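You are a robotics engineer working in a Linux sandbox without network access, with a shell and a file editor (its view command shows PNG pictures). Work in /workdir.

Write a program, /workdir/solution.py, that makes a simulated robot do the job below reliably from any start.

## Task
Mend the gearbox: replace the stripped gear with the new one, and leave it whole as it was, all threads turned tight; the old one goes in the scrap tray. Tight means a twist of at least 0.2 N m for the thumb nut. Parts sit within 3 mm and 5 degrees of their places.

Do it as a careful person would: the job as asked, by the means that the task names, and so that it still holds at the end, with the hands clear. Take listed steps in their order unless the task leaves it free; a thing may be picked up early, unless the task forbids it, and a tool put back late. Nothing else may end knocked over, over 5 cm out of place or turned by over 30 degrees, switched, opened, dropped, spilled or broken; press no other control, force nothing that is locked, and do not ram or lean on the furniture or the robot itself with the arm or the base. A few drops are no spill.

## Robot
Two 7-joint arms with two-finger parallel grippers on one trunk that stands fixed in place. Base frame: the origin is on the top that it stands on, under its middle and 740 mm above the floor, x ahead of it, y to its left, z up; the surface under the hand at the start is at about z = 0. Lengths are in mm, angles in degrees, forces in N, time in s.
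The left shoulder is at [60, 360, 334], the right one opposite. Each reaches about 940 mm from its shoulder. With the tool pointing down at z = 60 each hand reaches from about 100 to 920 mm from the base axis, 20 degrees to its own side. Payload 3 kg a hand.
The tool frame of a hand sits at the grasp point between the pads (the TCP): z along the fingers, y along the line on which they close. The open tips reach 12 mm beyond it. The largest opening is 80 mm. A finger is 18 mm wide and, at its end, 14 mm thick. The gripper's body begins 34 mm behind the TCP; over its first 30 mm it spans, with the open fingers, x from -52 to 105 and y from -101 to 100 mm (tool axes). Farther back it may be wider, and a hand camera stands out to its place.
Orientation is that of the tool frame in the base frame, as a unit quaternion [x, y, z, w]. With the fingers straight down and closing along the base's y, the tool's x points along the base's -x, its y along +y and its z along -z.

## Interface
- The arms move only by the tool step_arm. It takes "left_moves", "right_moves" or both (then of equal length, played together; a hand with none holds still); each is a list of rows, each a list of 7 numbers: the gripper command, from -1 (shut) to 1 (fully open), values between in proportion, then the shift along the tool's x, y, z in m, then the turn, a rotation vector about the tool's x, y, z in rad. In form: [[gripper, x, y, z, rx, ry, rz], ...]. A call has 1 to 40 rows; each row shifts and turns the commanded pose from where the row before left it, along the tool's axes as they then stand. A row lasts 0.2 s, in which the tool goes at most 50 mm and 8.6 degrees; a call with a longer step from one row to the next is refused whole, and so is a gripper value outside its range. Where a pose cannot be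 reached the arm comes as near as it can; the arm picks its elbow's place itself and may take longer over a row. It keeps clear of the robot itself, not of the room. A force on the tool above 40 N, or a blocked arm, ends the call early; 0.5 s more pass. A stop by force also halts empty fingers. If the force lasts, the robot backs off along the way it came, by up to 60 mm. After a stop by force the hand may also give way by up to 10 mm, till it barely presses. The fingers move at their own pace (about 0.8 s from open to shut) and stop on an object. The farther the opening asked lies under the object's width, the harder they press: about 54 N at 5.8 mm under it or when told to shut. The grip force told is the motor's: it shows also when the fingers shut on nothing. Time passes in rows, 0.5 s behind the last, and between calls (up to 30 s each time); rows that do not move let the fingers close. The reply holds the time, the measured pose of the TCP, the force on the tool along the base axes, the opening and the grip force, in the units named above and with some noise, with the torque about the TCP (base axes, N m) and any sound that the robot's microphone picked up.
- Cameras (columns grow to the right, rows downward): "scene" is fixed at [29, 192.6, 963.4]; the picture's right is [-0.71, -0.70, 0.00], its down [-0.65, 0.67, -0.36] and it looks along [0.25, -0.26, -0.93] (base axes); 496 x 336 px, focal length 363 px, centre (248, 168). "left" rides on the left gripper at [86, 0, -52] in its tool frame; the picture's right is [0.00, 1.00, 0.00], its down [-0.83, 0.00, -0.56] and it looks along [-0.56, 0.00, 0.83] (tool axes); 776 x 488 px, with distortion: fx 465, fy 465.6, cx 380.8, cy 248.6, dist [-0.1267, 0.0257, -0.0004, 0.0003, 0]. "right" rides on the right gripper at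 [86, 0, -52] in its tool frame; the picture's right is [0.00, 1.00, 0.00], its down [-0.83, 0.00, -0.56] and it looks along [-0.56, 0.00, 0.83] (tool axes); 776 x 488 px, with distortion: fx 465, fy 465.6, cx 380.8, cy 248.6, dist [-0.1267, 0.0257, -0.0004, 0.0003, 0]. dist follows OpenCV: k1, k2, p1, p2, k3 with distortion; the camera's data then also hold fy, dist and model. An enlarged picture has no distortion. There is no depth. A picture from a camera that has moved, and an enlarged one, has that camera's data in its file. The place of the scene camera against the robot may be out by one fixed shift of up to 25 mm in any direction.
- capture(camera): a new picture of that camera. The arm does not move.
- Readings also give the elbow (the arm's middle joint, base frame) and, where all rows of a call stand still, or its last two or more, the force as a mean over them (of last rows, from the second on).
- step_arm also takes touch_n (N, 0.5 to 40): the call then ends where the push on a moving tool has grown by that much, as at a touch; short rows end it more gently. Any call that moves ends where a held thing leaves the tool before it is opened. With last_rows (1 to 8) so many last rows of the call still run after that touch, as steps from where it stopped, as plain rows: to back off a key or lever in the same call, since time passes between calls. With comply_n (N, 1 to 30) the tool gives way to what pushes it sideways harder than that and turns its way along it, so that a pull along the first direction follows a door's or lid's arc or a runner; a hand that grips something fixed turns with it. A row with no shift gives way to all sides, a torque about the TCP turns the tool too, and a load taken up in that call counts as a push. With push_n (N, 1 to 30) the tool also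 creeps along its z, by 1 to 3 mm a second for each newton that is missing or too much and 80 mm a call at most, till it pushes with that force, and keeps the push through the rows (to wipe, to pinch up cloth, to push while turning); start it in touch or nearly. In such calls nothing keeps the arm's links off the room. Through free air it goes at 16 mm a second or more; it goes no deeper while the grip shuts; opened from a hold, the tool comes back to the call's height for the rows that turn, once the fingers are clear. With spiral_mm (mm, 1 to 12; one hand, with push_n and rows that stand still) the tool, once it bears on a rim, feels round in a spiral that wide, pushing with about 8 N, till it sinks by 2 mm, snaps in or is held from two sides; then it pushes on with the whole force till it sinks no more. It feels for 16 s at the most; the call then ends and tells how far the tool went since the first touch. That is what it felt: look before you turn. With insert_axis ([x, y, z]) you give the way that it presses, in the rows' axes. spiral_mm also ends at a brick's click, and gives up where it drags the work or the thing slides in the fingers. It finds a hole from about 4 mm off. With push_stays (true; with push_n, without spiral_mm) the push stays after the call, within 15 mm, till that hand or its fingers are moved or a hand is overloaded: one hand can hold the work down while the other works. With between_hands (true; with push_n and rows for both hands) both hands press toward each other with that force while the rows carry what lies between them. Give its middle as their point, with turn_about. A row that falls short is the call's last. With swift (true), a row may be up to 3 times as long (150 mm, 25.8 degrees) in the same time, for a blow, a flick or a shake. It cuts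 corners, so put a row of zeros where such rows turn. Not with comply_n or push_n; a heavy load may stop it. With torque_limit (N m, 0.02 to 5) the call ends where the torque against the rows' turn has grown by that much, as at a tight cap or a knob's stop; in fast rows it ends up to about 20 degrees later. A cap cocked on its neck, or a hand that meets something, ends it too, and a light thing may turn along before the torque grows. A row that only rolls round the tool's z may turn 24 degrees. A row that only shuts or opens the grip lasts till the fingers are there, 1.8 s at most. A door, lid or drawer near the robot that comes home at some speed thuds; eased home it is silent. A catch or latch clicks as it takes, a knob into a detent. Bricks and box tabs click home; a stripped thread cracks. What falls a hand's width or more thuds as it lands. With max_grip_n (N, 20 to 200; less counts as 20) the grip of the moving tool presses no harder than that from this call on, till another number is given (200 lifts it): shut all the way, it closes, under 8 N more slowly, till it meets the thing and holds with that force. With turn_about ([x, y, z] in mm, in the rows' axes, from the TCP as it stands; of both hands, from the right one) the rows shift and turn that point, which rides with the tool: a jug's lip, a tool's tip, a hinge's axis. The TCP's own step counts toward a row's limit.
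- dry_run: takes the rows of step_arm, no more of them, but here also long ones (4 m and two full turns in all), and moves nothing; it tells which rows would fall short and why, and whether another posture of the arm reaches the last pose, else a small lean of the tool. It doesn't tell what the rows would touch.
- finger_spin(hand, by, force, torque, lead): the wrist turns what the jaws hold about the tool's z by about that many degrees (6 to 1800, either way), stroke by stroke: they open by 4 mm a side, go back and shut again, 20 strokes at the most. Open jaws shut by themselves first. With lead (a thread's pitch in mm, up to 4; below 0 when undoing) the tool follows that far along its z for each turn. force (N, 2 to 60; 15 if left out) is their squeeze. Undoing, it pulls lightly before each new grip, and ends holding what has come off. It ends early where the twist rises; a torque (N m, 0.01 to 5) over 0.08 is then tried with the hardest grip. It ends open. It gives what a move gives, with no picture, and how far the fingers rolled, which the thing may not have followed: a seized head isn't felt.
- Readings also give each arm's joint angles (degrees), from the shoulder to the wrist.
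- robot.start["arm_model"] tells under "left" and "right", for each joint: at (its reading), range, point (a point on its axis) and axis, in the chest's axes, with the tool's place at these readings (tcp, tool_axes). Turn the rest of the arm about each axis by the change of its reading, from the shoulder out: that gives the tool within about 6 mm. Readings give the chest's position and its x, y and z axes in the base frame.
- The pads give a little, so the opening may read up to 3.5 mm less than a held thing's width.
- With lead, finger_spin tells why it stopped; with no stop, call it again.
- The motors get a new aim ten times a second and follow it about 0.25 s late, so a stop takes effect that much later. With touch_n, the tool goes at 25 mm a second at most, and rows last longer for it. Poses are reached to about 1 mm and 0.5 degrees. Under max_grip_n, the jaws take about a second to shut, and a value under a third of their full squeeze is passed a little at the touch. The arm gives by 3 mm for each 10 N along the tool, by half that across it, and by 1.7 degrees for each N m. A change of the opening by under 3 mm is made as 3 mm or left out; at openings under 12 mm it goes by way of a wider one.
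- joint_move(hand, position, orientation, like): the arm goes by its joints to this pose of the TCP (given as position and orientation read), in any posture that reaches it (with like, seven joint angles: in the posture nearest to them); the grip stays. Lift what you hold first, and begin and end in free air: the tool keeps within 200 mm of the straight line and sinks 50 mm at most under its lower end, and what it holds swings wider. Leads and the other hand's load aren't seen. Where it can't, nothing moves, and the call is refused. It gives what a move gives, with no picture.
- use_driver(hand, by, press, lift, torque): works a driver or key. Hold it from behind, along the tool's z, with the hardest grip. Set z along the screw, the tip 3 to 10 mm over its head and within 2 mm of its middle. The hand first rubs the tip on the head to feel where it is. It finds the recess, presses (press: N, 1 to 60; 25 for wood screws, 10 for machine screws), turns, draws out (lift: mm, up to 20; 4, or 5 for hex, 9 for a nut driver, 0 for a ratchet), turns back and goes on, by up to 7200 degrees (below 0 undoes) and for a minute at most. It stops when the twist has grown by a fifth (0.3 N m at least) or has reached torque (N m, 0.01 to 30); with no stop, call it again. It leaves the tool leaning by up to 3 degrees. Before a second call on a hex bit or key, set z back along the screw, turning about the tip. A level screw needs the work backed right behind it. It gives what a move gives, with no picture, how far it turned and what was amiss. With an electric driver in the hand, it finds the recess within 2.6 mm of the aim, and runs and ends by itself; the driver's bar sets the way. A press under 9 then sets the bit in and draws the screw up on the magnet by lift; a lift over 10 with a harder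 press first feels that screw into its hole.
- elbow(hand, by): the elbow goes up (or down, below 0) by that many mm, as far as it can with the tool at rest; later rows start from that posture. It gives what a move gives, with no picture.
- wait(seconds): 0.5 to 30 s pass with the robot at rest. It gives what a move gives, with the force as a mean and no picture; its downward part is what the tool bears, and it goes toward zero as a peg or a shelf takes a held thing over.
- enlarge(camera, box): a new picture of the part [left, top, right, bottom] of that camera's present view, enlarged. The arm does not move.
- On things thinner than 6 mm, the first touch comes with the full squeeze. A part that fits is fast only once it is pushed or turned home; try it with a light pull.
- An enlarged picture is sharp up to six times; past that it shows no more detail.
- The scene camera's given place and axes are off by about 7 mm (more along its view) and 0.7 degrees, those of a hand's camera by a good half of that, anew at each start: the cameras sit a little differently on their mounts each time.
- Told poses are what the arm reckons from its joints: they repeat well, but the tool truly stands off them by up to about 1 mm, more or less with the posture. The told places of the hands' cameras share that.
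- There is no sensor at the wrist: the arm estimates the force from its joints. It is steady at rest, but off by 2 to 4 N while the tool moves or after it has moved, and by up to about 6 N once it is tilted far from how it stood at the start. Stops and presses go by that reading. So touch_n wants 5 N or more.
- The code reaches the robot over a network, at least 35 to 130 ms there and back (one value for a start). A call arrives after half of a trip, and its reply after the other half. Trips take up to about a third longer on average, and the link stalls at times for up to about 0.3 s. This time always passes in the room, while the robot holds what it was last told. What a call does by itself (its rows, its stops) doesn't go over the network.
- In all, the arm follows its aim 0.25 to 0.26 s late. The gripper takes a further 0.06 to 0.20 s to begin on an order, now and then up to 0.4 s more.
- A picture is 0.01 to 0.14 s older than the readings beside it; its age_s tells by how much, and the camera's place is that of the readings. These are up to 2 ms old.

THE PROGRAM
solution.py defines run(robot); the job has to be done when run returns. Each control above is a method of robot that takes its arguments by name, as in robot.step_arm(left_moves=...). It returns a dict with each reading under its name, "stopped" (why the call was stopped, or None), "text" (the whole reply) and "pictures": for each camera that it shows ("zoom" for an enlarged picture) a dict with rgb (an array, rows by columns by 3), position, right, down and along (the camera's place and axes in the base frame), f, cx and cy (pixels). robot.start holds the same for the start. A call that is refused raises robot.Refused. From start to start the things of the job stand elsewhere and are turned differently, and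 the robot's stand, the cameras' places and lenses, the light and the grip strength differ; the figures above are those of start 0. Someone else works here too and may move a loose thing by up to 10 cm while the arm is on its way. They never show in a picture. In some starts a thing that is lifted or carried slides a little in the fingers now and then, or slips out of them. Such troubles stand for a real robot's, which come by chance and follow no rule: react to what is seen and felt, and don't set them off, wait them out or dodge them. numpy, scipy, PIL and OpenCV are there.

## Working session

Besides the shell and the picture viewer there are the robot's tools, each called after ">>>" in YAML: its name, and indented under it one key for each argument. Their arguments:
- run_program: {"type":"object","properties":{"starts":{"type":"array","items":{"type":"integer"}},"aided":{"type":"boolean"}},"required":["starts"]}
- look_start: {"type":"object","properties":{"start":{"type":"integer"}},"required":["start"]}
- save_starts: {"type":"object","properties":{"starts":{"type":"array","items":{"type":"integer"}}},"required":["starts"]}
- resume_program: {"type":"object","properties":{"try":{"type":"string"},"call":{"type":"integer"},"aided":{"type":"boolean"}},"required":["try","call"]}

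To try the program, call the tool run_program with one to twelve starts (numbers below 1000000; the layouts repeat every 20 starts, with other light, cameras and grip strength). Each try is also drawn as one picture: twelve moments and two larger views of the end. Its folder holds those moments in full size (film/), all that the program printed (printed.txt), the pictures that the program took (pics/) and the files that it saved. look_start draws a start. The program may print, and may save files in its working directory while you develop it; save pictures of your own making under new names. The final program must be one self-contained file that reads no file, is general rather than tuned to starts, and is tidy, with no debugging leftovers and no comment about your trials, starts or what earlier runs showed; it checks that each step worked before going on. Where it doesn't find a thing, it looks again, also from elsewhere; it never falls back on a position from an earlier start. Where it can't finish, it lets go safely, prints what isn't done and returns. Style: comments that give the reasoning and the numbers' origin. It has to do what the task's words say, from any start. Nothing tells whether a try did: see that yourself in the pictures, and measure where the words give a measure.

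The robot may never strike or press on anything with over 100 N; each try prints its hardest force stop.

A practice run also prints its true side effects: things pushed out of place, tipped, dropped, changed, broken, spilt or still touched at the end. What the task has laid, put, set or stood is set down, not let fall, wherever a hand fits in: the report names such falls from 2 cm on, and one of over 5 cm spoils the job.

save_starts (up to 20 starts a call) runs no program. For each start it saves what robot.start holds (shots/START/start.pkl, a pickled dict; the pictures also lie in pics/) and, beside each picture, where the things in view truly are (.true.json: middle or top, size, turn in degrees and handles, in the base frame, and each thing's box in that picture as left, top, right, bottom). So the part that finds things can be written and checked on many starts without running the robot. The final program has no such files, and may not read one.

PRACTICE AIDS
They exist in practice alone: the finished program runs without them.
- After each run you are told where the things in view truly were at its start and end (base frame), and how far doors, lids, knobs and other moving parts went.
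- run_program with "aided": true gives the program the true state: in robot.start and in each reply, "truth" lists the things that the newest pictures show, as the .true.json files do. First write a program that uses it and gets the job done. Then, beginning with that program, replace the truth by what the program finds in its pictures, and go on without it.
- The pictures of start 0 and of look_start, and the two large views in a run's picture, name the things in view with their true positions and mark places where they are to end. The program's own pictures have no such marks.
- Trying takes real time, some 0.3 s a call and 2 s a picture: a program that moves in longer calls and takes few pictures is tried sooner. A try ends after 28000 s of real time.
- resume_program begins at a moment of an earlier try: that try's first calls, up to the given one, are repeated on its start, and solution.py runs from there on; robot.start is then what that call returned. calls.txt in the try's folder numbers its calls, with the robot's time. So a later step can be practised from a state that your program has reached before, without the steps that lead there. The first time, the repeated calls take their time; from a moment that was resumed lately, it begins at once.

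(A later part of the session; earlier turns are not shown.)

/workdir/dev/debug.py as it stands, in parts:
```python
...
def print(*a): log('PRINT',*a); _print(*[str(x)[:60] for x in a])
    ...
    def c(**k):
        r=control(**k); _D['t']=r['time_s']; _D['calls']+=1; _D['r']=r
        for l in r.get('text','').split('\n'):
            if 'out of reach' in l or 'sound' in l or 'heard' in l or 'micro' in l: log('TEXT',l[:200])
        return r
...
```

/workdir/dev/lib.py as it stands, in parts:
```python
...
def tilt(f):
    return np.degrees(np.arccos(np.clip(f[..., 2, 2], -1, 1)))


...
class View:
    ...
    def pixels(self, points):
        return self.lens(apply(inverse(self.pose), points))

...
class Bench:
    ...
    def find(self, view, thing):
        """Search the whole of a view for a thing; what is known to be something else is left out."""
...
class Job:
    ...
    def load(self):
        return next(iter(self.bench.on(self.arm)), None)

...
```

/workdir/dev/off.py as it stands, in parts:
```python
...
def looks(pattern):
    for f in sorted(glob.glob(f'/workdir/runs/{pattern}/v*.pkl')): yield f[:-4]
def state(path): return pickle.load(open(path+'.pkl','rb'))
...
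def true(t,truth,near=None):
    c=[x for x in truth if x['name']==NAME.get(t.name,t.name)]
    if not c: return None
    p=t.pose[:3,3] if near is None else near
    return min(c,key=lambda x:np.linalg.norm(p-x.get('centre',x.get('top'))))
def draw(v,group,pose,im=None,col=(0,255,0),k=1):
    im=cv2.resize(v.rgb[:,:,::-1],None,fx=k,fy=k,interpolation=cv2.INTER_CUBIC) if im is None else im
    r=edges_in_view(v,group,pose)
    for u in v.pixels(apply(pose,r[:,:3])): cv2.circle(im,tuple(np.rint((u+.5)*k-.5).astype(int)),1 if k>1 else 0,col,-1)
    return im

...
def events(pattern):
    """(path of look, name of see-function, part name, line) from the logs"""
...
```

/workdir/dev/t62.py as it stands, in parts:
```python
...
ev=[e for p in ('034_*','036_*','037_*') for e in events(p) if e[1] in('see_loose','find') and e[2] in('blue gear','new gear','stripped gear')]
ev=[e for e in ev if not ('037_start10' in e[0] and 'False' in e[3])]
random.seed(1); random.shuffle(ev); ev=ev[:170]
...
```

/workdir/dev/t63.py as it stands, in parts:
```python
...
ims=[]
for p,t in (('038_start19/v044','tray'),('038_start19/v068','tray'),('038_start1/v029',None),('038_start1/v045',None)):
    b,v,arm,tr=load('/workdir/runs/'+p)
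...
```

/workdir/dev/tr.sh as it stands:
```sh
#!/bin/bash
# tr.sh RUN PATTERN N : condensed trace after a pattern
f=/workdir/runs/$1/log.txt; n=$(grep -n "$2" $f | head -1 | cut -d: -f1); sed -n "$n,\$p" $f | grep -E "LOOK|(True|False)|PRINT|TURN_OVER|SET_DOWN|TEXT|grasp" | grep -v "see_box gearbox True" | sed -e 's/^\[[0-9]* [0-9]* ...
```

>>> run_program:
  starts: [1,2,6,7,8,12,14,16,18,19]
  aided: true

```text
start 1: the program ran to its end; ended at 990 s after 412 calls; force stops 0; side effects: none; picture: runs/039_start1/film.png
truly, at the start (base frame, mm): gearbox base middle [285.0, 112.0, 39.0], turned -119.0 degrees; red gear middle [315.0, 167.0, 44.0], turned -119.0 degrees; new gear middle [301.0, -129.0, 24.0], turned 167.0 degrees; blue gear middle [276.0, 97.0, 49.0], turned -119.0 degrees; green gear middle [255.0, 57.0, 49.0], turned -119.0 degrees; clear cover middle [285.0, 112.0, 70.0], turned -119.0 degrees; thumb nut middle [334.0, 201.0, 72.0], turned -119.0 degrees; thumb nut middle [235.0, 22.0, 72.0], turned -119.0 degrees; stripped gear middle [298.0, 130.0, 44.0], turned -119.0 degrees; scrap top [284.0, 372.0, 4.0], turned -90.0 degrees; gearbox leaflet middle [544.0, 120.0, 133.0], turned -91.0 degrees; scrap tray middle [284.0, 372.0, 14.0], turned -90.0 degrees; gear board middle [318.0, -80.0, 12.0], turned -90.0 degrees
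truly, at the end (base frame, mm): gearbox base middle [286.0, 112.0, 39.0], turned -119.0 degrees; red gear middle [316.0, 167.0, 44.0], turned -119.0 degrees; new gear middle [297.0, 132.0, 44.0], turned -118.0 degrees; blue gear middle [278.0, 97.0, 49.0], turned -53.0 degrees; green gear middle [256.0, 58.0, 49.0], turned -119.0 degrees; clear cover middle [286.0, 112.0, 69.0], turned -119.0 degrees; thumb nut middle [237.0, 22.0, 72.0], turned -166.0 degrees
the cover slipped out of the fingers
the blue gear slipped out of the fingers
the blue gear has moved
The gearbox is mended, and the stripped gear lies in the scr

start 2: the program ran to its end; ended at 980 s after 422 calls; force stops 0; side effects: none; picture: runs/039_start2/film.png
truly, at the start (base frame, mm): gearbox base middle [316.0, 56.0, 39.0], turned -116.0 degrees; red gear middle [344.0, 113.0, 44.0], turned -116.0 degrees; new gear middle [224.0, -170.0, 23.0], turned -14.0 degrees; blue gear middle [308.0, 41.0, 49.0], turned -116.0 degrees; green gear middle [288.0, 1.0, 49.0], turned -116.0 degrees; clear cover middle [316.0, 56.0, 70.0], turned -116.0 degrees; thumb nut middle [361.0, 148.0, 72.0], turned -116.0 degrees; thumb nut middle [271.0, -35.0, 72.0], turned -116.0 degrees; stripped gear middle [329.0, 76.0, 44.0], turned -116.0 degrees; scrap top [273.0, 289.0, 4.0], turned -62.0 degrees; gearbox leaflet middle [526.0, 41.0, 133.0], turned -88.0 degrees; scrap tray middle [273.0, 289.0, 14.0], turned -62.0 degrees; gear board middle [218.0, -227.0, 12.0], turned -107.0 degrees
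truly, at the end (base frame, mm): gearbox base middle [316.0, 58.0, 39.0], turned -118.0 degrees; red gear middle [345.0, 113.0, 44.0], turned -117.0 degrees; new gear middle [327.0, 78.0, 44.0], turned 133.0 degrees; blue gear middle [308.0, 42.0, 49.0], turned 46.0 degrees; green gear middle [287.0, 3.0, 49.0], turned -118.0 degrees; clear cover middle [316.0, 57.0, 69.0], turned -118.0 degrees; thumb nut middle [363.0, 148.0, 72.0], turned 112.0 degrees; thumb nut middle [269.0, -33.0, 72.0], turned -138.0 degrees; stripped gear middle [275.0, 286.0, 19.0], turned -149.0 degrees; scrap top [273.0, 289.0, 4.0], turned -62.0 degrees
the blue gear slipped out of the fingers
the thumb nut slipped out of the fingers
The gearbox is mended, and the stripped gear lies in the scr

start 6: the program ran to its end; ended at 1532 s after 656 calls; force stops 0; side effects: none; picture: runs/039_start6/film.png
truly, at the start (base frame, mm): gearbox base middle [193.0, -118.0, 39.0], turned -60.0 degrees; red gear middle [161.0, -64.0, 44.0], turned -60.0 degrees; new gear middle [348.0, -356.0, 24.0], turned 68.0 degrees; blue gear middle [201.0, -133.0, 49.0], turned -60.0 degrees; green gear middle [224.0, -172.0, 49.0], turned -60.0 degrees; clear cover middle [193.0, -118.0, 70.0], turned -60.0 degrees; thumb nut middle [142.0, -30.0, 72.0], turned -60.0 degrees; thumb nut middle [244.0, -206.0, 72.0], turned -60.0 degrees; stripped gear middle [184.0, -97.0, 44.0], turned -60.0 degrees; scrap top [292.0, 165.0, 4.0], turned -115.0 degrees; gearbox leaflet middle [579.0, -122.0, 133.0], turned -91.0 degrees; gear board middle [333.0, -328.0, 12.0], turned -82.0 degrees
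truly, at the end (base frame, mm): gearbox base middle [191.0, -116.0, 39.0], turned -61.0 degrees; red gear middle [160.0, -61.0, 44.0], turned -61.0 degrees; new gear middle [179.0, -95.0, 44.0], turned 120.0 degrees; blue gear middle [199.0, -130.0, 49.0], turned -93.0 degrees; green gear middle [221.0, -169.0, 49.0], turned -61.0 degrees; clear cover middle [191.0, -116.0, 69.0], turned -61.0 degrees; thumb nut middle [141.0, -27.0, 72.0], turned -74.0 degrees; thumb nut middle [240.0, -205.0, 72.0], turned -41.0 degrees; stripped gear middle [289.0, 167.0, 19.0], turned 81.0 degrees; scrap top [292.0, 165.0, 4.0], turned -115.0 degrees
the new gear slipped out of the fingers
the new gear has moved
the new gear was not in its place
the new gear has moved
the left hand cannot get there
the left hand cannot get there
the left hand cannot get there
the new gear has moved
the blue gear slipped out of the fingers
The gearbox is mended, and the stripped gear lies in the scr

start 7: the program ran to its end; ended at 959 s after 388 calls; force stops 0; side effects: none; picture: runs/039_start7/film.png
truly, at the start (base frame, mm): gearbox base middle [361.0, -71.0, 39.0], turned -89.0 degrees; red gear middle [360.0, -8.0, 44.0], turned -89.0 degrees; new gear middle [294.0, -332.0, 21.0], turned 121.0 degrees; blue gear middle [361.0, -88.0, 49.0], turned -89.0 degrees; green gear middle [362.0, -133.0, 49.0], turned -89.0 degrees; clear cover middle [361.0, -71.0, 70.0], turned -89.0 degrees; thumb nut middle [359.0, 31.0, 72.0], turned -89.0 degrees; thumb nut middle [363.0, -173.0, 72.0], turned -89.0 degrees; stripped gear middle [364.0, -48.0, 44.0], turned -89.0 degrees; scrap top [296.0, 192.0, 4.0], turned -113.0 degrees; gear board middle [353.0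, -271.0, 12.0], turned -89.0 degrees; gearbox leaflet middle [575.0, -79.0, 133.0], turned -92.0 degrees; scrap tray middle [296.0, 192.0, 14.0], turned -113.0 degrees
truly, at the end (base frame, mm): gearbox base middle [363.0, -70.0, 39.0], turned -89.0 degrees; red gear middle [361.0, -7.0, 44.0], turned -84.0 degrees; new gear middle [362.0, -47.0, 44.0], turned 51.0 degrees; blue gear middle [363.0, -87.0, 49.0], turned -70.0 degrees; green gear middle [364.0, -132.0, 49.0], turned -92.0 degrees; clear cover middle [363.0, -70.0, 69.0], turned -89.0 degrees; thumb nut middle [361.0, 32.0, 72.0], turned -103.0 degrees; thumb nut middle [364.0, -172.0, 72.0], turned 126.0 degrees; stripped gear middle [295.0, 194.0, 19.0], turned 0.0 degrees; scrap top [296.0, 192.0, 4.0], turned -113.0 degrees
the stripped gear slipped out of the fingers
the stripped gear has moved
the cover slipped out of the fingers
the cover turns out to be on its pin
The gearbox is mended, and the stripped gear lies in the scr

start 8: the program ran to its end; ended at 1347 s after 490 calls; force stops 0; side effects: none; picture: runs/039_start8/film.png
truly, at the start (base frame, mm): gearbox base middle [263.0, -23.0, 39.0], turned -141.0 degrees; red gear middle [312.0, 16.0, 44.0], turned -141.0 degrees; new gear middle [404.0, -227.0, 24.0], turned -128.0 degrees; blue gear middle [250.0, -34.0, 49.0], turned -141.0 degrees; green gear middle [215.0, -63.0, 49.0], turned -141.0 degrees; clear cover middle [263.0, -23.0, 70.0], turned -141.0 degrees; thumb nut middle [343.0, 41.0, 72.0], turned -141.0 degrees; thumb nut middle [184.0, -88.0, 72.0], turned -141.0 degrees; stripped gear middle [283.0, -11.0, 44.0], turned -141.0 degrees; scrap top [346.0, 279.0, 4.0], turned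 -122.0 degrees; gearbox leaflet middle [607.0, -15.0, 133.0], turned -87.0 degrees; gear board middle [398.0, -222.0, 12.0], turned -128.0 degrees; scrap tray middle [346.0, 279.0, 14.0], turned -122.0 degrees
truly, at the end (base frame, mm): gearbox base middle [264.0, -21.0, 39.0], turned -142.0 degrees; red gear middle [314.0, 17.0, 44.0], turned -142.0 degrees; new gear middle [282.0, -7.0, 44.0], turned -107.0 degrees; blue gear middle [251.0, -32.0, 49.0], turned -159.0 degrees; green gear middle [215.0, -59.0, 49.0], turned -142.0 degrees; clear cover middle [265.0, -21.0, 69.0], turned -142.0 degrees; thumb nut middle [345.0, 41.0, 72.0], turned -27.0 degrees; thumb nut middle [184.0, -84.0, 72.0], turned 80.0 degrees; stripped gear middle [347.0, 280.0, 19.0], turned -129.0 degrees; scrap top [346.0, 279.0, 4.0], turned -122.0 degrees
the thumb nut slipped out of the fingers
the stripped gear slipped out of the fingers
the stripped gear was not in its place
the stripped gear was not in its place
the stripped gear was not in its place
the stripped gear was not in its place
the stripped gear was not in its place
the stripped gear was not in its place
the cover slipped out of the fingers
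The gearbox is mended, and the stripped gear lies in the scr

start 12: the program ran to its end; ended at 1106 s after 516 calls; force stops 0; side effects: none; picture: runs/039_start12/film.png
truly, at the start (base frame, mm): gearbox base middle [259.0, -2.0, 39.0], turned -168.0 degrees; red gear middle [320.0, 12.0, 44.0], turned -168.0 degrees; new gear middle [434.0, -240.0, 22.0], turned -8.0 degrees; blue gear middle [242.0, -5.0, 49.0], turned -168.0 degrees; green gear middle [198.0, -15.0, 49.0], turned -168.0 degrees; clear cover middle [259.0, -2.0, 70.0], turned -168.0 degrees; thumb nut middle [358.0, 20.0, 72.0], turned -168.0 degrees; thumb nut middle [159.0, -23.0, 72.0], turned -168.0 degrees; stripped gear middle [282.0, 0.0, 44.0], turned -168.0 degrees; scrap top [298.0, 244.0, 4.0], turned -152.0 degrees; gearbox leaflet middle [603.0, 71.0, 133.0], turned -95.0 degrees; gear board middle [394.0, -185.0, 12.0], turned -127.0 degrees; scrap tray middle [298.0, 244.0, 14.0], turned -152.0 degrees
truly, at the end (base frame, mm): gearbox base middle [255.0, 1.0, 39.0], turned -168.0 degrees; red gear middle [317.0, 14.0, 44.0], turned -168.0 degrees; new gear middle [278.0, 6.0, 44.0], turned 12.0 degrees; blue gear middle [239.0, -2.0, 49.0], turned -136.0 degrees; green gear middle [195.0, -12.0, 49.0], turned -168.0 degrees; clear cover middle [256.0, 1.0, 69.0], turned -168.0 degrees; thumb nut middle [355.0, 22.0, 72.0], turned -44.0 degrees; thumb nut middle [156.0, -20.0, 72.0], turned -142.0 degrees; stripped gear middle [301.0, 240.0, 19.0], turned -150.0 degrees; scrap top [298.0, 244.0, 4.0], turned -152.0 degrees
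the blue gear slipped out of the fingers
the thumb nut slipped out of the fingers
The gearbox is mended, and the stripped gear lies in the scr

start 14: the program ran to its end; ended at 952 s after 410 calls; force stops 0; side effects: none; picture: runs/039_start14/film.png
truly, at the start (base frame, mm): gearbox base middle [275.0, -20.0, 39.0], turned -116.0 degrees; red gear middle [302.0, 37.0, 44.0], turned -116.0 degrees; new gear middle [347.0, -262.0, 24.0], turned 40.0 degrees; blue gear middle [267.0, -35.0, 49.0], turned -116.0 degrees; green gear middle [247.0, -75.0, 49.0], turned -116.0 degrees; clear cover middle [275.0, -20.0, 70.0], turned -116.0 degrees; thumb nut middle [320.0, 72.0, 72.0], turned -116.0 degrees; thumb nut middle [229.0, -111.0, 72.0], turned -116.0 degrees; stripped gear middle [287.0, 0.0, 44.0], turned -116.0 degrees; scrap top [349.0, 205.0, 4.0], turned 19.0 degrees; gear board middle [389.0, -258.0, 12.0], turned -83.0 degrees; gearbox leaflet middle [601.0, -30.0, 133.0], turned -95.0 degrees; scrap tray middle [349.0, 205.0, 14.0], turned 19.0 degrees
truly, at the end (base frame, mm): gearbox base middle [274.0, -18.0, 39.0], turned -117.0 degrees; red gear middle [302.0, 38.0, 44.0], turned -114.0 degrees; new gear middle [284.0, 2.0, 44.0], turned 60.0 degrees; blue gear middle [266.0, -33.0, 49.0], turned 180.0 degrees; green gear middle [246.0, -74.0, 49.0], turned -119.0 degrees; clear cover middle [274.0, -18.0, 69.0], turned -117.0 degrees; thumb nut middle [320.0, 72.0, 72.0], turned -143.0 degrees; thumb nut middle [227.0, -109.0, 72.0], turned -125.0 degrees; stripped gear middle [350.0, 203.0, 19.0], turned -150.0 degrees; scrap top [349.0, 205.0, 4.0], turned 19.0 degrees
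the new gear slipped out of the fingers
the blue gear slipped out of the fingers
The gearbox is mended, and the stripped gear lies in the scr

start 16: the program ran to its end; ended at 940 s after 390 calls; force stops 0; side effects: none; picture: runs/039_start16/film.png
truly, at the start (base frame, mm): gearbox base middle [227.0, 69.0, 39.0], turned -39.0 degrees; red gear middle [178.0, 108.0, 44.0], turned -39.0 degrees; new gear middle [328.0, -216.0, 22.0], turned 34.0 degrees; blue gear middle [240.0, 58.0, 49.0], turned -39.0 degrees; green gear middle [275.0, 30.0, 49.0], turned -39.0 degrees; clear cover middle [227.0, 69.0, 70.0], turned -39.0 degrees; thumb nut middle [147.0, 133.0, 72.0], turned -39.0 degrees; thumb nut middle [306.0, 5.0, 72.0], turned -39.0 degrees; stripped gear middle [211.0, 86.0, 44.0], turned -39.0 degrees; scrap top [322.0, 333.0, 4.0], turned -82.0 degrees; gearbox leaflet middle [537.0, 27.0, 133.0], turned -84.0 degrees; scrap tray middle [322.0, 333.0, 14.0], turned -82.0 degrees
truly, at the end (base frame, mm): gearbox base middle [225.0, 68.0, 39.0], turned -40.0 degrees; red gear middle [177.0, 108.0, 44.0], turned -40.0 degrees; new gear middle [208.0, 83.0, 44.0], turned 68.0 degrees; blue gear middle [239.0, 57.0, 49.0], turned -40.0 degrees; green gear middle [273.0, 28.0, 49.0], turned -40.0 degrees; clear cover middle [225.0, 68.0, 69.0], turned -40.0 degrees; thumb nut middle [147.0, 134.0, 72.0], turned -154.0 degrees; thumb nut middle [303.0, 2.0, 72.0], turned -161.0 degrees; stripped gear middle [317.0, 335.0, 19.0], turned 75.0 degrees; scrap top [322.0, 333.0, 4.0], turned -82.0 degrees
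the stripped gear slipped out of the fingers
the thumb nut slipped out of the fingers
The gearbox is mended, and the stripped gear lies in the scr

start 18: the program ran to its end; ended at 376 s after 146 calls; force stops 0; side effects: none; picture: runs/039_start18/film.png
truly, at the start (base frame, mm): gearbox base middle [303.0, 18.0, 39.0], turned -122.0 degrees; red gear middle [337.0, 71.0, 44.0], turned -122.0 degrees; new gear middle [252.0, -213.0, 24.0], turned 24.0 degrees; blue gear middle [294.0, 4.0, 49.0], turned -122.0 degrees; green gear middle [270.0, -35.0, 49.0], turned -122.0 degrees; clear cover middle [303.0, 18.0, 70.0], turned -122.0 degrees; thumb nut middle [357.0, 104.0, 72.0], turned -122.0 degrees; thumb nut middle [249.0, -68.0, 72.0], turned -122.0 degrees; stripped gear middle [318.0, 36.0, 44.0], turned -122.0 degrees; scrap top [274.0, 298.0, 4.0], turned -160.0 degrees; gearbox leaflet middle [525.0, 70.0, 133.0], turned -90.0 degrees; scrap tray middle [274.0, 298.0, 14.0], turned -160.0 degrees; gear board middle [258.0, -178.0, 12.0], turned -85.0 degrees
truly, at the end (base frame, mm): gearbox base middle [303.0, 18.0, 39.0], turned -122.0 degrees; red gear middle [337.0, 72.0, 44.0], turned -122.0 degrees; new gear middle [252.0, -213.0, 24.0], turned 24.0 degrees; blue gear middle [294.0, 4.0, 49.0], turned -122.0 degrees; green gear middle [270.0, -34.0, 49.0], turned -122.0 degrees; clear cover middle [303.0, 18.0, 70.0], turned -122.0 degrees; thumb nut middle [305.0, 226.0, 12.0], turned -104.0 degrees; thumb nut middle [249.0, -68.0, 72.0], turned -122.0 degrees; stripped gear middle [318.0, 36.0, 44.0], turned -122.0 degrees; scrap top [270.0, 302.0, 4.0], turned -161.0 degrees
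the thumb nut has moved
the thumb nut slipped out of the fingers
the fingers met something on their way down
the fingers met something on their way down
the fingers met something on their way down
the fingers met something on their way down
the fingers met something on their way down
the thumb nut was not in its place
the fingers met something on their way down
the fingers met something on their way down
the fingers met something on their way down
the fingers met something on their way down
Not done: taking off the thumb nut, and all that comes after

start 19: the program ran to its end; ended at 708 s after 263 calls; force stops 0; side effects: gb double is still touched; pressed on wallx+ with the arm or base; picture: runs/039_start19/film.png
truly, at the start (base frame, mm): gearbox base middle [332.0, -37.0, 39.0], turned -86.0 degrees; red gear middle [327.0, 26.0, 44.0], turned -86.0 degrees; new gear middle [295.0, -286.0, 24.0], turned 36.0 degrees; blue gear middle [333.0, -54.0, 49.0], turned -86.0 degrees; green gear middle [337.0, -99.0, 49.0], turned -86.0 degrees; clear cover middle [332.0, -37.0, 70.0], turned -86.0 degrees; thumb nut middle [324.0, 65.0, 72.0], turned -86.0 degrees; thumb nut middle [340.0, -139.0, 72.0], turned -86.0 degrees; stripped gear middle [333.0, -14.0, 44.0], turned -86.0 degrees; scrap top [242.0, 238.0, 4.0], turned -112.0 degrees; gearbox leaflet middle [534.0, -80.0, 133.0], turned -97.0 degrees
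truly, at the end (base frame, mm): gearbox base middle [332.0, -37.0, 39.0], turned -85.0 degrees; red gear middle [326.0, 26.0, 44.0], turned -85.0 degrees; new gear middle [493.0, 306.0, 85.0], turned 42.0 degrees; blue gear middle [462.0, 210.0, 10.0], turned -10.0 degrees; green gear middle [337.0, -99.0, 49.0], turned -85.0 degrees; clear cover middle [224.0, -13.0, 10.0], turned 90.0 degrees; thumb nut middle [379.0, 210.0, 7.0], turned -88.0 degrees; thumb nut middle [210.0, -182.0, 7.0], turned -164.0 degrees; stripped gear middle [247.0, 234.0, 19.0], turned -135.0 degrees; scrap top [242.0, 238.0, 4.0], turned -112.0 degrees; scrap tray middle [242.0, 238.0, 14.0], turned -112.0 degrees; gearbox leaflet middle [534.0, -80.0, 133.0], turned -97.0 degrees
the new gear slipped out of the fingers
the new gear was not in its place
the right hand cannot get there
stopped in row 19 (left hand): the arm was blocked (forearm 
stopped in row 6 (left hand): the arm was blocked (forearm o
stopped in row 2 (left hand): the arm was blocked (forearm o
stopped in row 12 (left hand): the arm was blocked (forearm 
stopped in row 8 (left hand): the arm was blocked (forearm o
stopped in row 5 (left hand): the arm was blocked (forearm o
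stopped in row 6 (left hand): the arm was blocked (forearm o
stopped in row 2 (left hand): the arm was blocked (forearm o
stopped in row 12 (left hand): the arm was blocked (forearm 
Not done: putting on the new gear, and all that comes after 
stopped in row 4 (left hand): the arm was blocked (forearm o
stopped in row 7 (left hand): the arm was blocked (forearm o
stopped in row 2 (left hand): the arm was blocked (forearm o
stopped in row 12 (left hand): the arm was blocked (forearm 
Not done: taking the hand away.
```

```bash
cd /workdir/runs && n=$(grep -n "DROP" 039_start19/log.txt | head -1 | cut -d: -f1); sed -n "$n,\$p" 039_start19/log.txt | grep -v LOOK | sed -e 's/ F \[.*\] T [-0-9.]*//' -e 's/^\[[0-9]* [0-9]*s\]//' | cut -c1-170 | head -90
```

```text
 PRINT DROP new gear [330. -14. 130.]
    l n=2  [330.5 -14.1 130.3] yaw -168.7 tilt 0.2 w 0.0 j [   5   11   47  145  -16   29 -103] ely 290 
 PRINT the new gear slipped out of the fingers
 BACK_OFF
    l n=1  [330.5 -14.1 130.3] yaw -168.7 tilt 0.2 w 27.1 j [   5   11   47  145  -16   29 -103] ely 290 
    l n=5  [330.1 -14.1 151. ] yaw -168.7 tilt 0.2 w 27.1 j [   3    6   50  145   -9   31 -108] ely 292 
 REFIT new gear
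 SEARCH new gear
    l n=26  [351.4  -0.2 409.7] yaw -0.1 tilt 30.3 w 27.1 j [ -7  -5  47 110  23  98  37] ely 303 
   find new gear True at [287. 276.  20.] err [-30.6 310.9 -39.4] yaw -1.9 tilt 120.8/57   18.0s [0.46,0.14,0.15,0.14,0.18,0.2,0.51,0.28,0.39,0.48,0.51,0.42,0.46,0.27,0.4
     grasp l -41 [293. 285.  30.] yaw -98 tilt 22 askew 132 w 55 body 16.0 tips -1.0
     grasp r -28 [289. 285.  33.] yaw -121 tilt 14 askew 118 w 55 body 14.0 tips 0.4
 STRAIGHTEN
    l n=8  [379.7  -0.1 250.4] yaw 0.0 tilt 0.4 w 27.1 j [-10  -9  58 137  10  48  41] ely 291 
    l JM [380.1   0.2 249.8] yaw 0.1 tilt 0.1 w 27.1 j [ 34  -5  14 138   2  48  47] ely 314 
 RETIRE
    l JM [369.7 345.  369.9] yaw -0.1 tilt 0.3 w 27.1 j [  3 -46   0 153   0  72   3] ely 368 
    l n=7  [301.7 345.3 620.2] yaw 0.0 tilt 0.2 w 27.1 j [  3 -47   0 115   0 111   3] ely 368 
    r n=7  [ 368.4 -343.8  370.1] yaw 0.0 tilt 0.6 w 26.6 j [  3 -46   0 153   0  73   2] ely -368 
    r JM [380.3   0.1 249.9] yaw -0.2 tilt 0.5 w 26.6 j [ 34  -5  15 137   1  48  48] ely -313 
     grasp r -28 [289. 285.  33.] yaw -121 tilt 14 askew 118 w 55 body 14.0 tips 0.4
    r n=35  [274.3 289.9  92.8] yaw -120.7 tilt 13.9 w 63.8 j [  47   47   33   92  -48   55 -137] ely -125 
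   see_loose new gear True at [298. 288.  20.] err [-20.5 323.4 -38.5] yaw 0.4 tilt 122.9/57   3.8s [0.15,0.1,0.13,0.12,0.18,0.14,0.13,0.2,0.24,0.39,0.43,0.47,0.55,0.17,0
     grasp r -34 [293. 278.  31.] yaw -118 tilt 28 askew 150 w 55 body 4.0 tips -0.5
    r n=8  [286.  250.6  84.7] yaw -118.1 tilt 27.6 w 63.8 j [  38   40   25  114  -70    7 -120] ely -171 
   see_loose new gear False at [298. 288.  20.] err [-20.5 323.4 -38.5] yaw 0.4 tilt 122.9/57   14.7s [0.16,0.09,0.08,0.14,0.12,0.1,0.1,0.13,0.14,0.16,0.16,0.13,0.14,0.14
 SEARCH new gear
    r n=36  [350.6   0.3 410. ] yaw 0.2 tilt 29.7 w 63.8 j [-16  -7  56 110  24  98  36] ely -297 
   find new gear True at [241. 301.  28.] err [-77.1 335.5 -31.1] yaw -17.9 tilt 62.1/57   17.2s [0.35,0.2,0.2,0.15,0.14,0.19,0.58,0.27,0.59,0.49,0.53,0.45,0.35,0.15,0.4,
 PRINT the new gear was not in its place
 BACK_OFF
 REFIT new gear
     grasp l -49 [238. 293.  28.] yaw 67 tilt 14 askew 48 w 55 body 8.0 tips 1.1
     grasp r -4 [238. 293.  28.] yaw 67 tilt 14 askew 48 w 55 body 8.0 tips 1.1
     grasp r -4 [238. 293.  28.] yaw 67 tilt 14 askew 48 w 55 body 8.0 tips 1.1
 TEXT right hand out of reach, approached as far as the arm can: row 13 (row 13: the arm would meet the robot's body; short by 27.0 mm and 4.0 degrees)
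    r n=15  [247.9 288.6 105.4] yaw 63.1 tilt 14.3 w 63.8 j [ 42  57  44  80 -34  73  28] ely -120 
 PRINT the right hand cannot get there
 BACK_OFF
    r n=7  [251.1 292.5 140.5] yaw 63.0 tilt 0.3 w 63.8 j [ 35  48  47  94 -40  56  33] ely -155 
 REFIT new gear
 SEARCH new gear
    r n=13  [350.4   0.4 380.1] yaw 0.2 tilt 12.0 w 63.8 j [-12 -21  53 122  24  81  32] ely -282 
   find new gear True at [318. -34.  55.] err [ 0.5  0.7 -4.2] yaw -9.3 tilt 57.4/57   17.9s [0.35,0.18,0.16,0.14,0.16,0.18,0.28,0.26,0.3,0.38,0.6,0.31,0.35,0.22,0.46,0.1
     grasp l 5 [320. -27.  57.] yaw -104 tilt 15 askew 48 w 55 body 18.0 tips 4.6
     grasp r -6 [322. -27.  54.] yaw 64 tilt 10 askew 48 w 55 body 12.0 tips 4.7
 STRAIGHTEN
    r n=7  [380.1  -0.4 249.7] yaw 0.1 tilt 0.3 w 63.8 j [-20 -13  68 137  15  49  37] ely -275 
    r JM [380.    0.1 249.9] yaw -0.1 tilt 0.2 w 63.8 j [ 34  -5  14 138   2  47  47] ely -314 
 RETIRE
    r JM [ 369.6 -345.3  369.8] yaw 0.0 tilt 0.3 w 63.8 j [  3 -46   0 153   0  72   3] ely -368 
    r n=7  [ 301.  -345.4  620.8] yaw 0.0 tilt 0.3 w 63.8 j [  3 -47   0 115   0 111   3] ely -368 
    l n=7  [367.3 344.1 369.2] yaw 0.0 tilt 0.8 w 27.1 j [  3 -46   0 153   0  73   2] ely 367 
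    l JM [379.7  -0.2 249.7] yaw 0.1 tilt 0.3 w 27.1 j [ 35  -5  13 137   1  48  48] ely 314 
     grasp l 5 [320. -27.  57.] yaw -104 tilt 15 askew 48 w 55 body 18.0 tips 4.6
    l n=18  [305.1 -31.7 114.7] yaw -104.3 tilt 15.1 w 64.0 j [ 41  10  18 144 -40  28 -11] ely 254 
   see_loose new gear True at [318. -35.  59.] err [-0.1  0.4  0.3] yaw 9.1 tilt 56.4/57   4.3s [0.7,0.23,0.23,0.22,0.22,0.19,0.23,0.28,0.67,0.32,0.35,0.32,0.33,0.25,0.24
     grasp l 7 [320. -27.  58.] yaw -103 tilt 17 askew 48 w 55 body 15.0 tips 4.7
    l n=4  [302.2 -29.6 115.3] yaw -103.2 tilt 17.5 w 64.0 j [ 42   9  16 146 -46  26  -3] ely 256 
   see_loose new gear True at [318. -34.  59.] err [-0.2  0.6  0.3] yaw 8.9 tilt 56.4/57   4.3s [0.73,0.21,0.21,0.22,0.21,0.2,0.2,0.3,0.74,0.4,0.62,0.31,0.32,0.21,0.22,0.
     grasp l 8 [320. -26.  58.] yaw -100 tilt 21 askew 48 w 55 body 15.0 tips 3.1
    l n=7 {'touch_n': 12} [309.1 -27.3  86.2] yaw -99.7 tilt 21.2 w 64.0 j [ 45  14  11 144 -63  24  15] ely 237 
    l n=8 {'touch_n': 8} [320.8 -26.4  57.6] yaw -99.7 tilt 21.6 w 64.0 j [ 46  20   8 141 -71  22  21] ely 218 
 PICK_UP new gear
    l n=1 {'max_grip_n': 40} [320.8 -26.5  57.5] yaw -99.7 tilt 21.6 w 53.5 j [ 46  20   8 141 -71  22  21] ely 218 
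    l n=6 {'touch_n': 10} [320.  -26.6  77.6] yaw -99.7 tilt 21.6 w 53.5 j [ 45  16  10 142 -66  23  17] ely 231 
   see_held new gear True at [318. -35.  79.] err [-0.8 -0.3  0. ] yaw -10.6 tilt 56.3/56  [-2.6 -0.1 -7.6 26.4 44.  62.2] 0.2s [0.81]
 SET_DOWN new gear
    l n=24  [462.5 267.1 120.1] yaw -71.2 tilt 20.1 w 53.5 j [-76  21  73 160 -36   4 -42] ely 473 STOP stopped in row 19 (left hand): the arm was blocked (forearm on som
    l n=2  [462.4 266.8 120.2] yaw -71.2 tilt 20.1 w 53.5 j [-76  21  73 160 -36   4 -42] ely 473 
 PRINT stopped in row 19 (left hand): the arm was blocked (forearm on something outside); the commanded pose is now the measured one
 BACK_OFF
    l n=6  [462.2 266.9 139.6] yaw -70.9 tilt 0.3 w 53.5 j [-82  15  90 152 -30  31 -36] ely 431 
 REFIT new gear
   see_held new gear True at [465. 259. 142.] err [-0.6  0.8 -0.2] yaw 15.0 tilt 48.7/49  [-2.6 -0.1 -7.7 26.3 44.1 61.8] 0.2s [0.79]
 SET_DOWN new gear
    l n=15  [472.7 281.  116.6] yaw -96.5 tilt 6.5 w 53.5 j [-71  26  75 147 -38  38 -60] ely 485 STOP stopped in row 6 (left hand): the arm was blocked (forearm on somet
    l n=2  [472.9 281.4 116.6] yaw -96.5 tilt 6.5 w 53.5 j [-71  26  75 147 -38  38 -60] ely 485 
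 PRINT stopped in row 6 (left hand): the arm was blocked (forearm on something outside); the commanded pose is now the measured one
 BACK_OFF
    l n=5  [473.5 281.  139.8] yaw -96.3 tilt 0.3 w 53.5 j [-80  21  86 150 -38  34 -58] ely 462 
 REFIT new gear
   see_held new gear True at [473. 272. 142.] err [-0.1  0.3  0. ] yaw 15.7 tilt 48.5/49  [-2.6 -0.1 -7.7 26.3 44.1 61.9] 0.2s [0.88]
 SET_DOWN new gear
    l n=20  [483.3 305.5  56.6] yaw 23.7 tilt 21.8 w 53.5 j [ -45   24   45  147 -104   25  118] ely 450 
    l n=2  [483.5 303.6  44.8] yaw 23.3 tilt 22.3 w 53.5 j [ -52   31   52  146 -108   32  118] ely 484 STOP stopped in row 2 (left hand): the arm was blocked (forearm on
    l n=2  [483.5 303.7  44.7] yaw 23.3 tilt 22.3 w 53.5 j [ -52   31   52  146 -108   32  118] ely 484 
 PRINT stopped in row 2 (left hand): the arm was blocked (forearm on something outside); the commanded pose is now the measured one
 BACK_OFF
    l n=14  [483.7 303.1 140.1] yaw 23.2 tilt 0.1 w 53.5 j [-62   3  69 151  -6  28  35] ely 363 
```

```bash
cd /workdir/runs && n=$(grep -n "DROP" 039_start18/log.txt | head -1 | cut -d: -f1); sed -n "$n,\$p" 039_start18/log.txt | grep -E "LOOK|see_|find|PRINT|STOP|grasp" | sed -e 's/ j \[.*ely [-0-9]*//' -e 's/^\[[0-9]* [0-9]*s\]//' | cut -c1-150 | head -42; cd ../dev; ./tr.sh 039_start8 "DROP str" 12 100 | cut -c1-300
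```

```text
 PRINT DROP thumb nut [300. 132. 110.]
 PRINT the thumb nut slipped out of the fingers
 LOOK 19
   find thumb nut True at [304. 223.  13.] err [-0.8 -3.1  1. ] yaw -0.0 tilt 90.0/90   1.1s [0.43,0.55,0.55,0.45,0.47,0.71,0.67,0.46,0.45,0.0,0.0,0.0
     grasp l -76 [309. 222.  21.] yaw -8 tilt 18 askew 72 w 24 body 3.0 tips -1.4
     grasp r -73 [309. 222.  21.] yaw 172 tilt 18 askew 72 w 24 body 3.0 tips -1.4
     grasp r -73 [309. 222.  21.] yaw 172 tilt 18 askew 72 w 24 body 3.0 tips -1.4
 LOOK 20
   see_loose thumb nut True at [306. 226.  13.] err [ 1.3 -0.3  1.1] yaw -0.0 tilt 92.5/90   0.4s [0.8,0.42,0.45,0.53,0.52,0.71,0.8,0.36,0.36]
     grasp r -72 [313. 226.  20.] yaw -16 tilt 28 askew 66 w 24 body 5.0 tips -1.2
 LOOK 21
   see_loose thumb nut True at [305. 227.  13.] err [0.2 0.8 1.1] yaw 0.0 tilt 88.2/90   0.4s [0.7,0.32,0.32,0.4,0.4,0.49,0.62,0.29,0.29]
     grasp r -66 [312. 226.  21.] yaw -16 tilt 30 askew 60 w 24 body 4.0 tips -1.0
    r n=8 {'touch_n': 8} [327.  227.7  47.1] yaw -16.3 tilt 29.5 w 32.8 F [-1.8, 1.3, 1.4] T 0.27 STOP stopped in row 3 (right hand): the force on the
 PRINT the fingers met something on their way down
 LOOK 22
   find thumb nut True at [303. 222.  14.] err [-2.3 -3.7  1.8] yaw -0.0 tilt 94.5/90   1.2s [0.47,0.46,0.45,0.45,0.61,0.76,0.78,0.4,0.46,0.34,0.4,0.4
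     grasp l -69 [309. 223.  21.] yaw -12 tilt 30 askew 66 w 24 body 3.0 tips -1.5
     grasp r -75 [309. 223.  21.] yaw -12 tilt 30 askew 66 w 24 body 3.0 tips -1.5
     grasp r -75 [309. 223.  21.] yaw -12 tilt 30 askew 66 w 24 body 3.0 tips -1.5
 LOOK 23
   see_loose thumb nut True at [305. 226.  13.] err [-0.1  0.3  0.9] yaw 0.0 tilt 88.8/90   0.4s [0.58,0.38,0.38,0.36,0.35,0.52,0.47,0.28,0.3]
     grasp r -70 [312. 226.  20.] yaw -16 tilt 31 askew 60 w 24 body 3.0 tips -1.4
 LOOK 24
   see_loose thumb nut True at [305. 226.  13.] err [0.1 0.2 0.8] yaw 0.0 tilt 90.2/90   0.4s [0.69,0.3,0.31,0.33,0.42,0.6,0.56,0.27,0.29]
     grasp r -71 [310. 225.  21.] yaw -13 tilt 18 askew 72 w 24 body 5.0 tips -1.5
    r n=8 {'touch_n': 8} [316.8 224.4  42.1] yaw -12.9 tilt 18.2 w 33.1 F [-0.9, 0.9, 1.4] T 0.24 STOP stopped in row 5 (right hand): the force on the
 PRINT the fingers met something on their way down
     grasp l -68 [310. 225.  21.] yaw 167 tilt 18 askew 72 w 24 body 5.0 tips -1.5
     grasp r -63 [310. 225.  21.] yaw 167 tilt 18 askew 72 w 24 body 5.0 tips -1.5
     grasp r -63 [310. 225.  21.] yaw 167 tilt 18 askew 72 w 24 body 5.0 tips -1.5
 LOOK 25
   see_loose thumb nut True at [306. 225.  13.] err [ 1.2 -0.5  1.1] yaw -0.0 tilt 92.2/90   0.4s [0.77,0.4,0.37,0.44,0.48,0.7,0.79,0.37,0.32]
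     grasp r -72 [312. 226.  21.] yaw 165 tilt 23 askew 72 w 24 body 1.0 tips -1.4
    r n=8 {'touch_n': 8} [322.6 229.2  47. ] yaw 165.4 tilt 22.4 w 33.1 F [-0.8, 1.6, 0.1] T 0.17 STOP stopped in row 3 (right hand): the force on the
 PRINT the fingers met something on their way down
     grasp l -59 [313. 225.  21.] yaw -15 tilt 28 askew 66 w 24 body 4.0 tips -1.2
     grasp r -66 [313. 225.  21.] yaw -15 tilt 28 askew 66 w 24 body 4.0 tips -1.2
     grasp r -66 [313. 225.  21.] yaw -15 tilt 28 askew 66 w 24 body 4.0 tips -1.2
 LOOK 26
   see_loose thumb nut True at [305. 226.  12.] err [-0.   0.2  0.4] yaw 0.0 tilt 87.8/90   0.4s [0.6,0.31,0.28,0.37,0.4,0.46,0.56,0.32,0.27]
     grasp r -67 [310. 225.  21.] yaw -13 tilt 16 askew 72 w 24 body 6.0 tips -1.3
 PRINT DROP stripped gear [294. 54. 110.] PRINT the stripped gear slipped out of the fingers 
LOOK 33 find stripped gear True at [ 431. -232. 20.] err [ 223. -348.8 5.6] yaw -10.5 tilt 120.9/13 grasp l -2 [ 439. -240. 33.] yaw 149 tilt 15 askew 132 w 55 body 19.0 tips 3.0 grasp r 0 [ 439. -240. 33.] yaw 149 tilt 15 askew 132 w 55 body 19.0 tips 3.0 grasp r 0 [ 439. -240. 33.] yaw 149 tilt 15
LOOK 34 see_loose stripped gear False at [ 431. -232. 20.] err [ 223. -348.8 5.6] yaw -10.5 tilt 12 
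LOOK 35 find stripped gear True at [ 435. -228. 20.] err [ 226.6 -345.3 5.7] yaw -10.3 tilt 120.9/13 PRINT the stripped gear was not in its place grasp l -4 [ 442. -236. 33.] yaw 149 tilt 15 askew 132 w 55 body 16.0 tips 2.0 grasp r -3 [ 442. -236. 33.] yaw 149 tilt 15 askew 132 w 55 body 16.0 tips 
LOOK 36 see_loose stripped gear False at [ 435. -228. 20.] err [ 226.6 -345.3 5.7] yaw -10.3 tilt 12 
LOOK 37 find stripped gear True at [ 432. -231. 20.] err [ 223.5 -348.2 5.7] yaw 1.6 tilt 120.9/130 PRINT the stripped gear was not in its place 
LOOK 38 find stripped gear True at [ 436. -224. 18.] err [ 227.6 -341.1 3.8] yaw 0.0 tilt 123.6/130 grasp l -3 [ 442. -229. 32.] yaw -38 tilt 6 askew 118 w 55 body 15.0 tips 1.9 grasp r -4 [ 442. -229. 32.] yaw -38 tilt 6 askew 118 w 55 body 15.0 tips 1.9 grasp r -4 [ 442. -229. 32.] yaw -38 tilt 6 
LOOK 39 see_loose stripped gear True at [ 443. -236. 30.] err [ 235. -353.4 15.7] yaw 1.0 tilt 47.0/ grasp r 16 [ 452. -246. 46.] yaw -13 tilt 32 askew 18 w 18 body 18.0 tips 2.5 
LOOK 40 see_loose stripped gear False at [ 443. -236. 30.] err [ 235. -353.4 15.7] yaw 1.0 tilt 47.0 
LOOK 41 find stripped gear True at [ 428. -225. 26.] err [ 219.7 -342.1 12.3] yaw 8.0 tilt 123.8/130 PRINT the stripped gear was not in its place grasp l 9 [ 435. -232. 37.] yaw 150 tilt 13 askew 132 w 55 body 16.0 tips 3.0 grasp r 10 [ 435. -232. 37.] yaw 150 tilt 13 askew 132 w 55 body 16.0 tips 3
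LOOK 42 see_loose stripped gear False at [ 428. -225. 26.] err [ 219.7 -342.1 12.3] yaw 8.0 tilt 123. 
LOOK 43 find stripped gear True at [ 433. -227. 18.] err [ 224.6 -343.6 3.7] yaw 0.0 tilt 123.6/130 PRINT the stripped gear was not in its place grasp l -8 [ 439. -232. 32.] yaw -38 tilt 6 askew 118 w 55 body 16.0 tips 2.0 grasp r -8 [ 439. -232. 32.] yaw -38 tilt 6 askew 118 w 55 body 16.0 tips 2.0
```

```bash
cd /workdir/dev && cat > t68.py <<'EOF'
from off import *
import lib,time,random,pickle
from multiprocessing import Pool
cv2.setNumThreads(1)
ev=[e for p in ('035_*','036_*','037_*','038_*','039_*') for e in events(p) if e[1]=='find' and e[2] in('blue gear','new gear','stripped gear','thumb nut')]
ev=[e for e in ev if not ('037_start10' in e[0] and int(e[0][-3:])>41) and not ('038_start1/' in e[0] and int(e[0][-3:])>34) and not (e[2]=='new gear' and int(e[0][-3:])<14 and hash(e[0])%4)]
def f(e):
    b,v,arm,tr=load(e[0]); c=[t for t in b.parts if t.name==e[2]]
    p=c[0]
    if len(c)>1:
        q=[t for t in c if t.pose is None] or [t for t in c if t.carrier is None] or c; p=q[0]
    got=[]; _b=lib.best
    def bb(fits):
        r=_b(list(fits)); got.append(r); return r
    lib.best=bb; r=b.find(v,p); lib.best=_b
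    if not r: return (e[0][14:],e[2],'none')
    x=true(p,tr); d=np.linalg.norm((p.place-x['centre'])[:2]) if x else 999
    return (e[0][14:],e[2],'true' if d<15 else 'FALSE',round(got[-1].share,2),round(got[-1].weight),round(float(tilt(p.pose))),round(d))
print(len(ev),flush=True)
with Pool(2) as P: R=P.map(f,ev,1)
for n in ('blue gear','new gear','stripped gear','thumb nut'):
    print(n,'none',sum(r[1]==n and r[2]=='none' for r in R),'true',sorted((float(r[3]),r[4]) for r in R if r[1]==n and r[2]=='true'))
for r in R:
    if r[2]=='FALSE': print(*r)
EOF
PYTHONHASHSEED=0 OMP_NUM_THREADS=1 python t68.py
```

```text
126
Still running in the background as job /tmp/bash_jobs.1000/5846c9793c5e (pid 8949).
```

```bash
cat /tmp/bash_jobs.1000/5846c9793c5e/stdout
```

```text
126
blue gear none 7 true [(0.51, 17), (0.55, 25), (0.68, 60), (0.71, 47), (0.71, 90), (0.74, 77), (0.75, 101), (0.76, 101), (0.77, 98), (0.78, 90), (0.78, 106), (0.79, 108), (0.79, 113), (0.8, 90), (0.8, 114), (0.81, 107), (0.81, 113), (0.82, 96), (0.82, 118), (0.85, 73)]
new gear none 1 true [(0.58, 43), (0.66, 49), (0.66, 69), (0.67, 73), (0.7, 93), (0.72, 109), (0.74, 117), (0.75, 103), (0.75, 114), (0.75, 119), (0.76, 81), (0.76, 104), (0.76, 106), (0.77, 108), (0.77, 117), (0.77, 123), (0.78, 110), (0.78, 122), (0.78, 126), (0.79, 130), (0.8, 131), (0.8, 131), (0.8, 132), (0.81, 123), (0.82, 63), (0.82, 141), (0.88, 167)]
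stripped gear none 4 true [(0.53, 24), (0.55, 22), (0.58, 29), (0.61, 33), (0.63, 42), (0.68, 54), (0.69, 97), (0.69, 98), (0.7, 97), (0.71, 103), (0.73, 107), (0.74, 51), (0.77, 124), (0.78, 103), (0.78, 104), (0.78, 106), (0.79, 97), (0.8, 111)]
thumb nut none 1 true [(0.57, 28), (0.59, 25), (0.59, 25), (0.62, 31), (0.63, 31), (0.64, 31), (0.65, 40), (0.67, 38), (0.71, 50), (0.73, 66), (0.74, 69), (0.78, 62), (0.79, 79), (0.83, 60), (0.83, 60), (0.83, 60), (0.86, 53), (0.86, 63), (0.86, 63), (0.89, 55), (0.9, 69), (0.9, 69), (0.91, 71), (0.91, 71), (0.91, 71), (0.92, 70)]
036_start12/v037 new gear FALSE 0.74 65 107 182
036_start14/v031 stripped gear FALSE 0.58 36 123 407
038_start11/v037 stripped gear FALSE 0.57 44 64 420
038_start11/v040 stripped gear FALSE 0.66 51 67 418
038_start15/v011 new gear FALSE 0.7 55 66 63
038_start3/v033 new gear FALSE 0.67 59 67 256
038_start3/v041 new gear FALSE 0.65 46 68 257
038_start9/v011 new gear FALSE 0.63 43 119 97
039_start18/v028 thumb nut FALSE 0.52 18 42 121
039_start19/v033 new gear FALSE 0.61 42 121 312
039_start19/v036 new gear FALSE 0.59 33 62 344
039_start6/v040 new gear FALSE 0.62 42 120 212
039_start6/v043 new gear FALSE 0.61 46 121 200
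039_start6/v044 new gear FALSE 0.57 32 123 182
039_start6/v049 new gear FALSE 0.67 49 58 61
039_start8/v033 stripped gear FALSE 0.73 55 121 414
039_start8/v035 stripped gear FALSE 0.7 53 121 413
039_start8/v037 stripped gear FALSE 0.77 60 121 414
039_start8/v038 stripped gear FALSE 0.63 33 124 410
039_start8/v041 stripped gear FALSE 0.75 49 124 407
039_start8/v043 stripped gear FALSE 0.7 37 124 410
039_start8/v046 stripped gear FALSE 0.69 37 124 410
```

```bash
cd /workdir/dev && cat > t69.py <<'EOF'
from off import *
import lib,pickle
from multiprocessing import Pool
cv2.setNumThreads(1)
C=[('038_start15/v011','new'),('038_start9/v011','new'),('036_start12/v037','new'),('038_start3/v033','new'),('039_start6/v040','new'),('039_start8/v037','old'),('038_start11/v040','old'),('039_start19/v033','new')]
def f(c):
    b,v,arm,tr=load('/workdir/runs/'+c[0]); p=getattr(b,c[1]); b.find(v,p)
    k=4; im=draw(v,p.group,p.pose,k=k); u=(v.pixels(p.place)*k).astype(int)
    im=cv2.copyMakeBorder(im,200,200,200,200,0)[u[1]+5:u[1]+395,u[0]+5:u[0]+395]
    return im
with Pool(2) as P: ims=P.map(f,C)
cv2.imwrite('v.png',np.vstack([np.hstack(ims[:4]),np.hstack(ims[4:])]))
EOF
OMP_NUM_THREADS=1 python t69.py
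```

```text
(no output)
```

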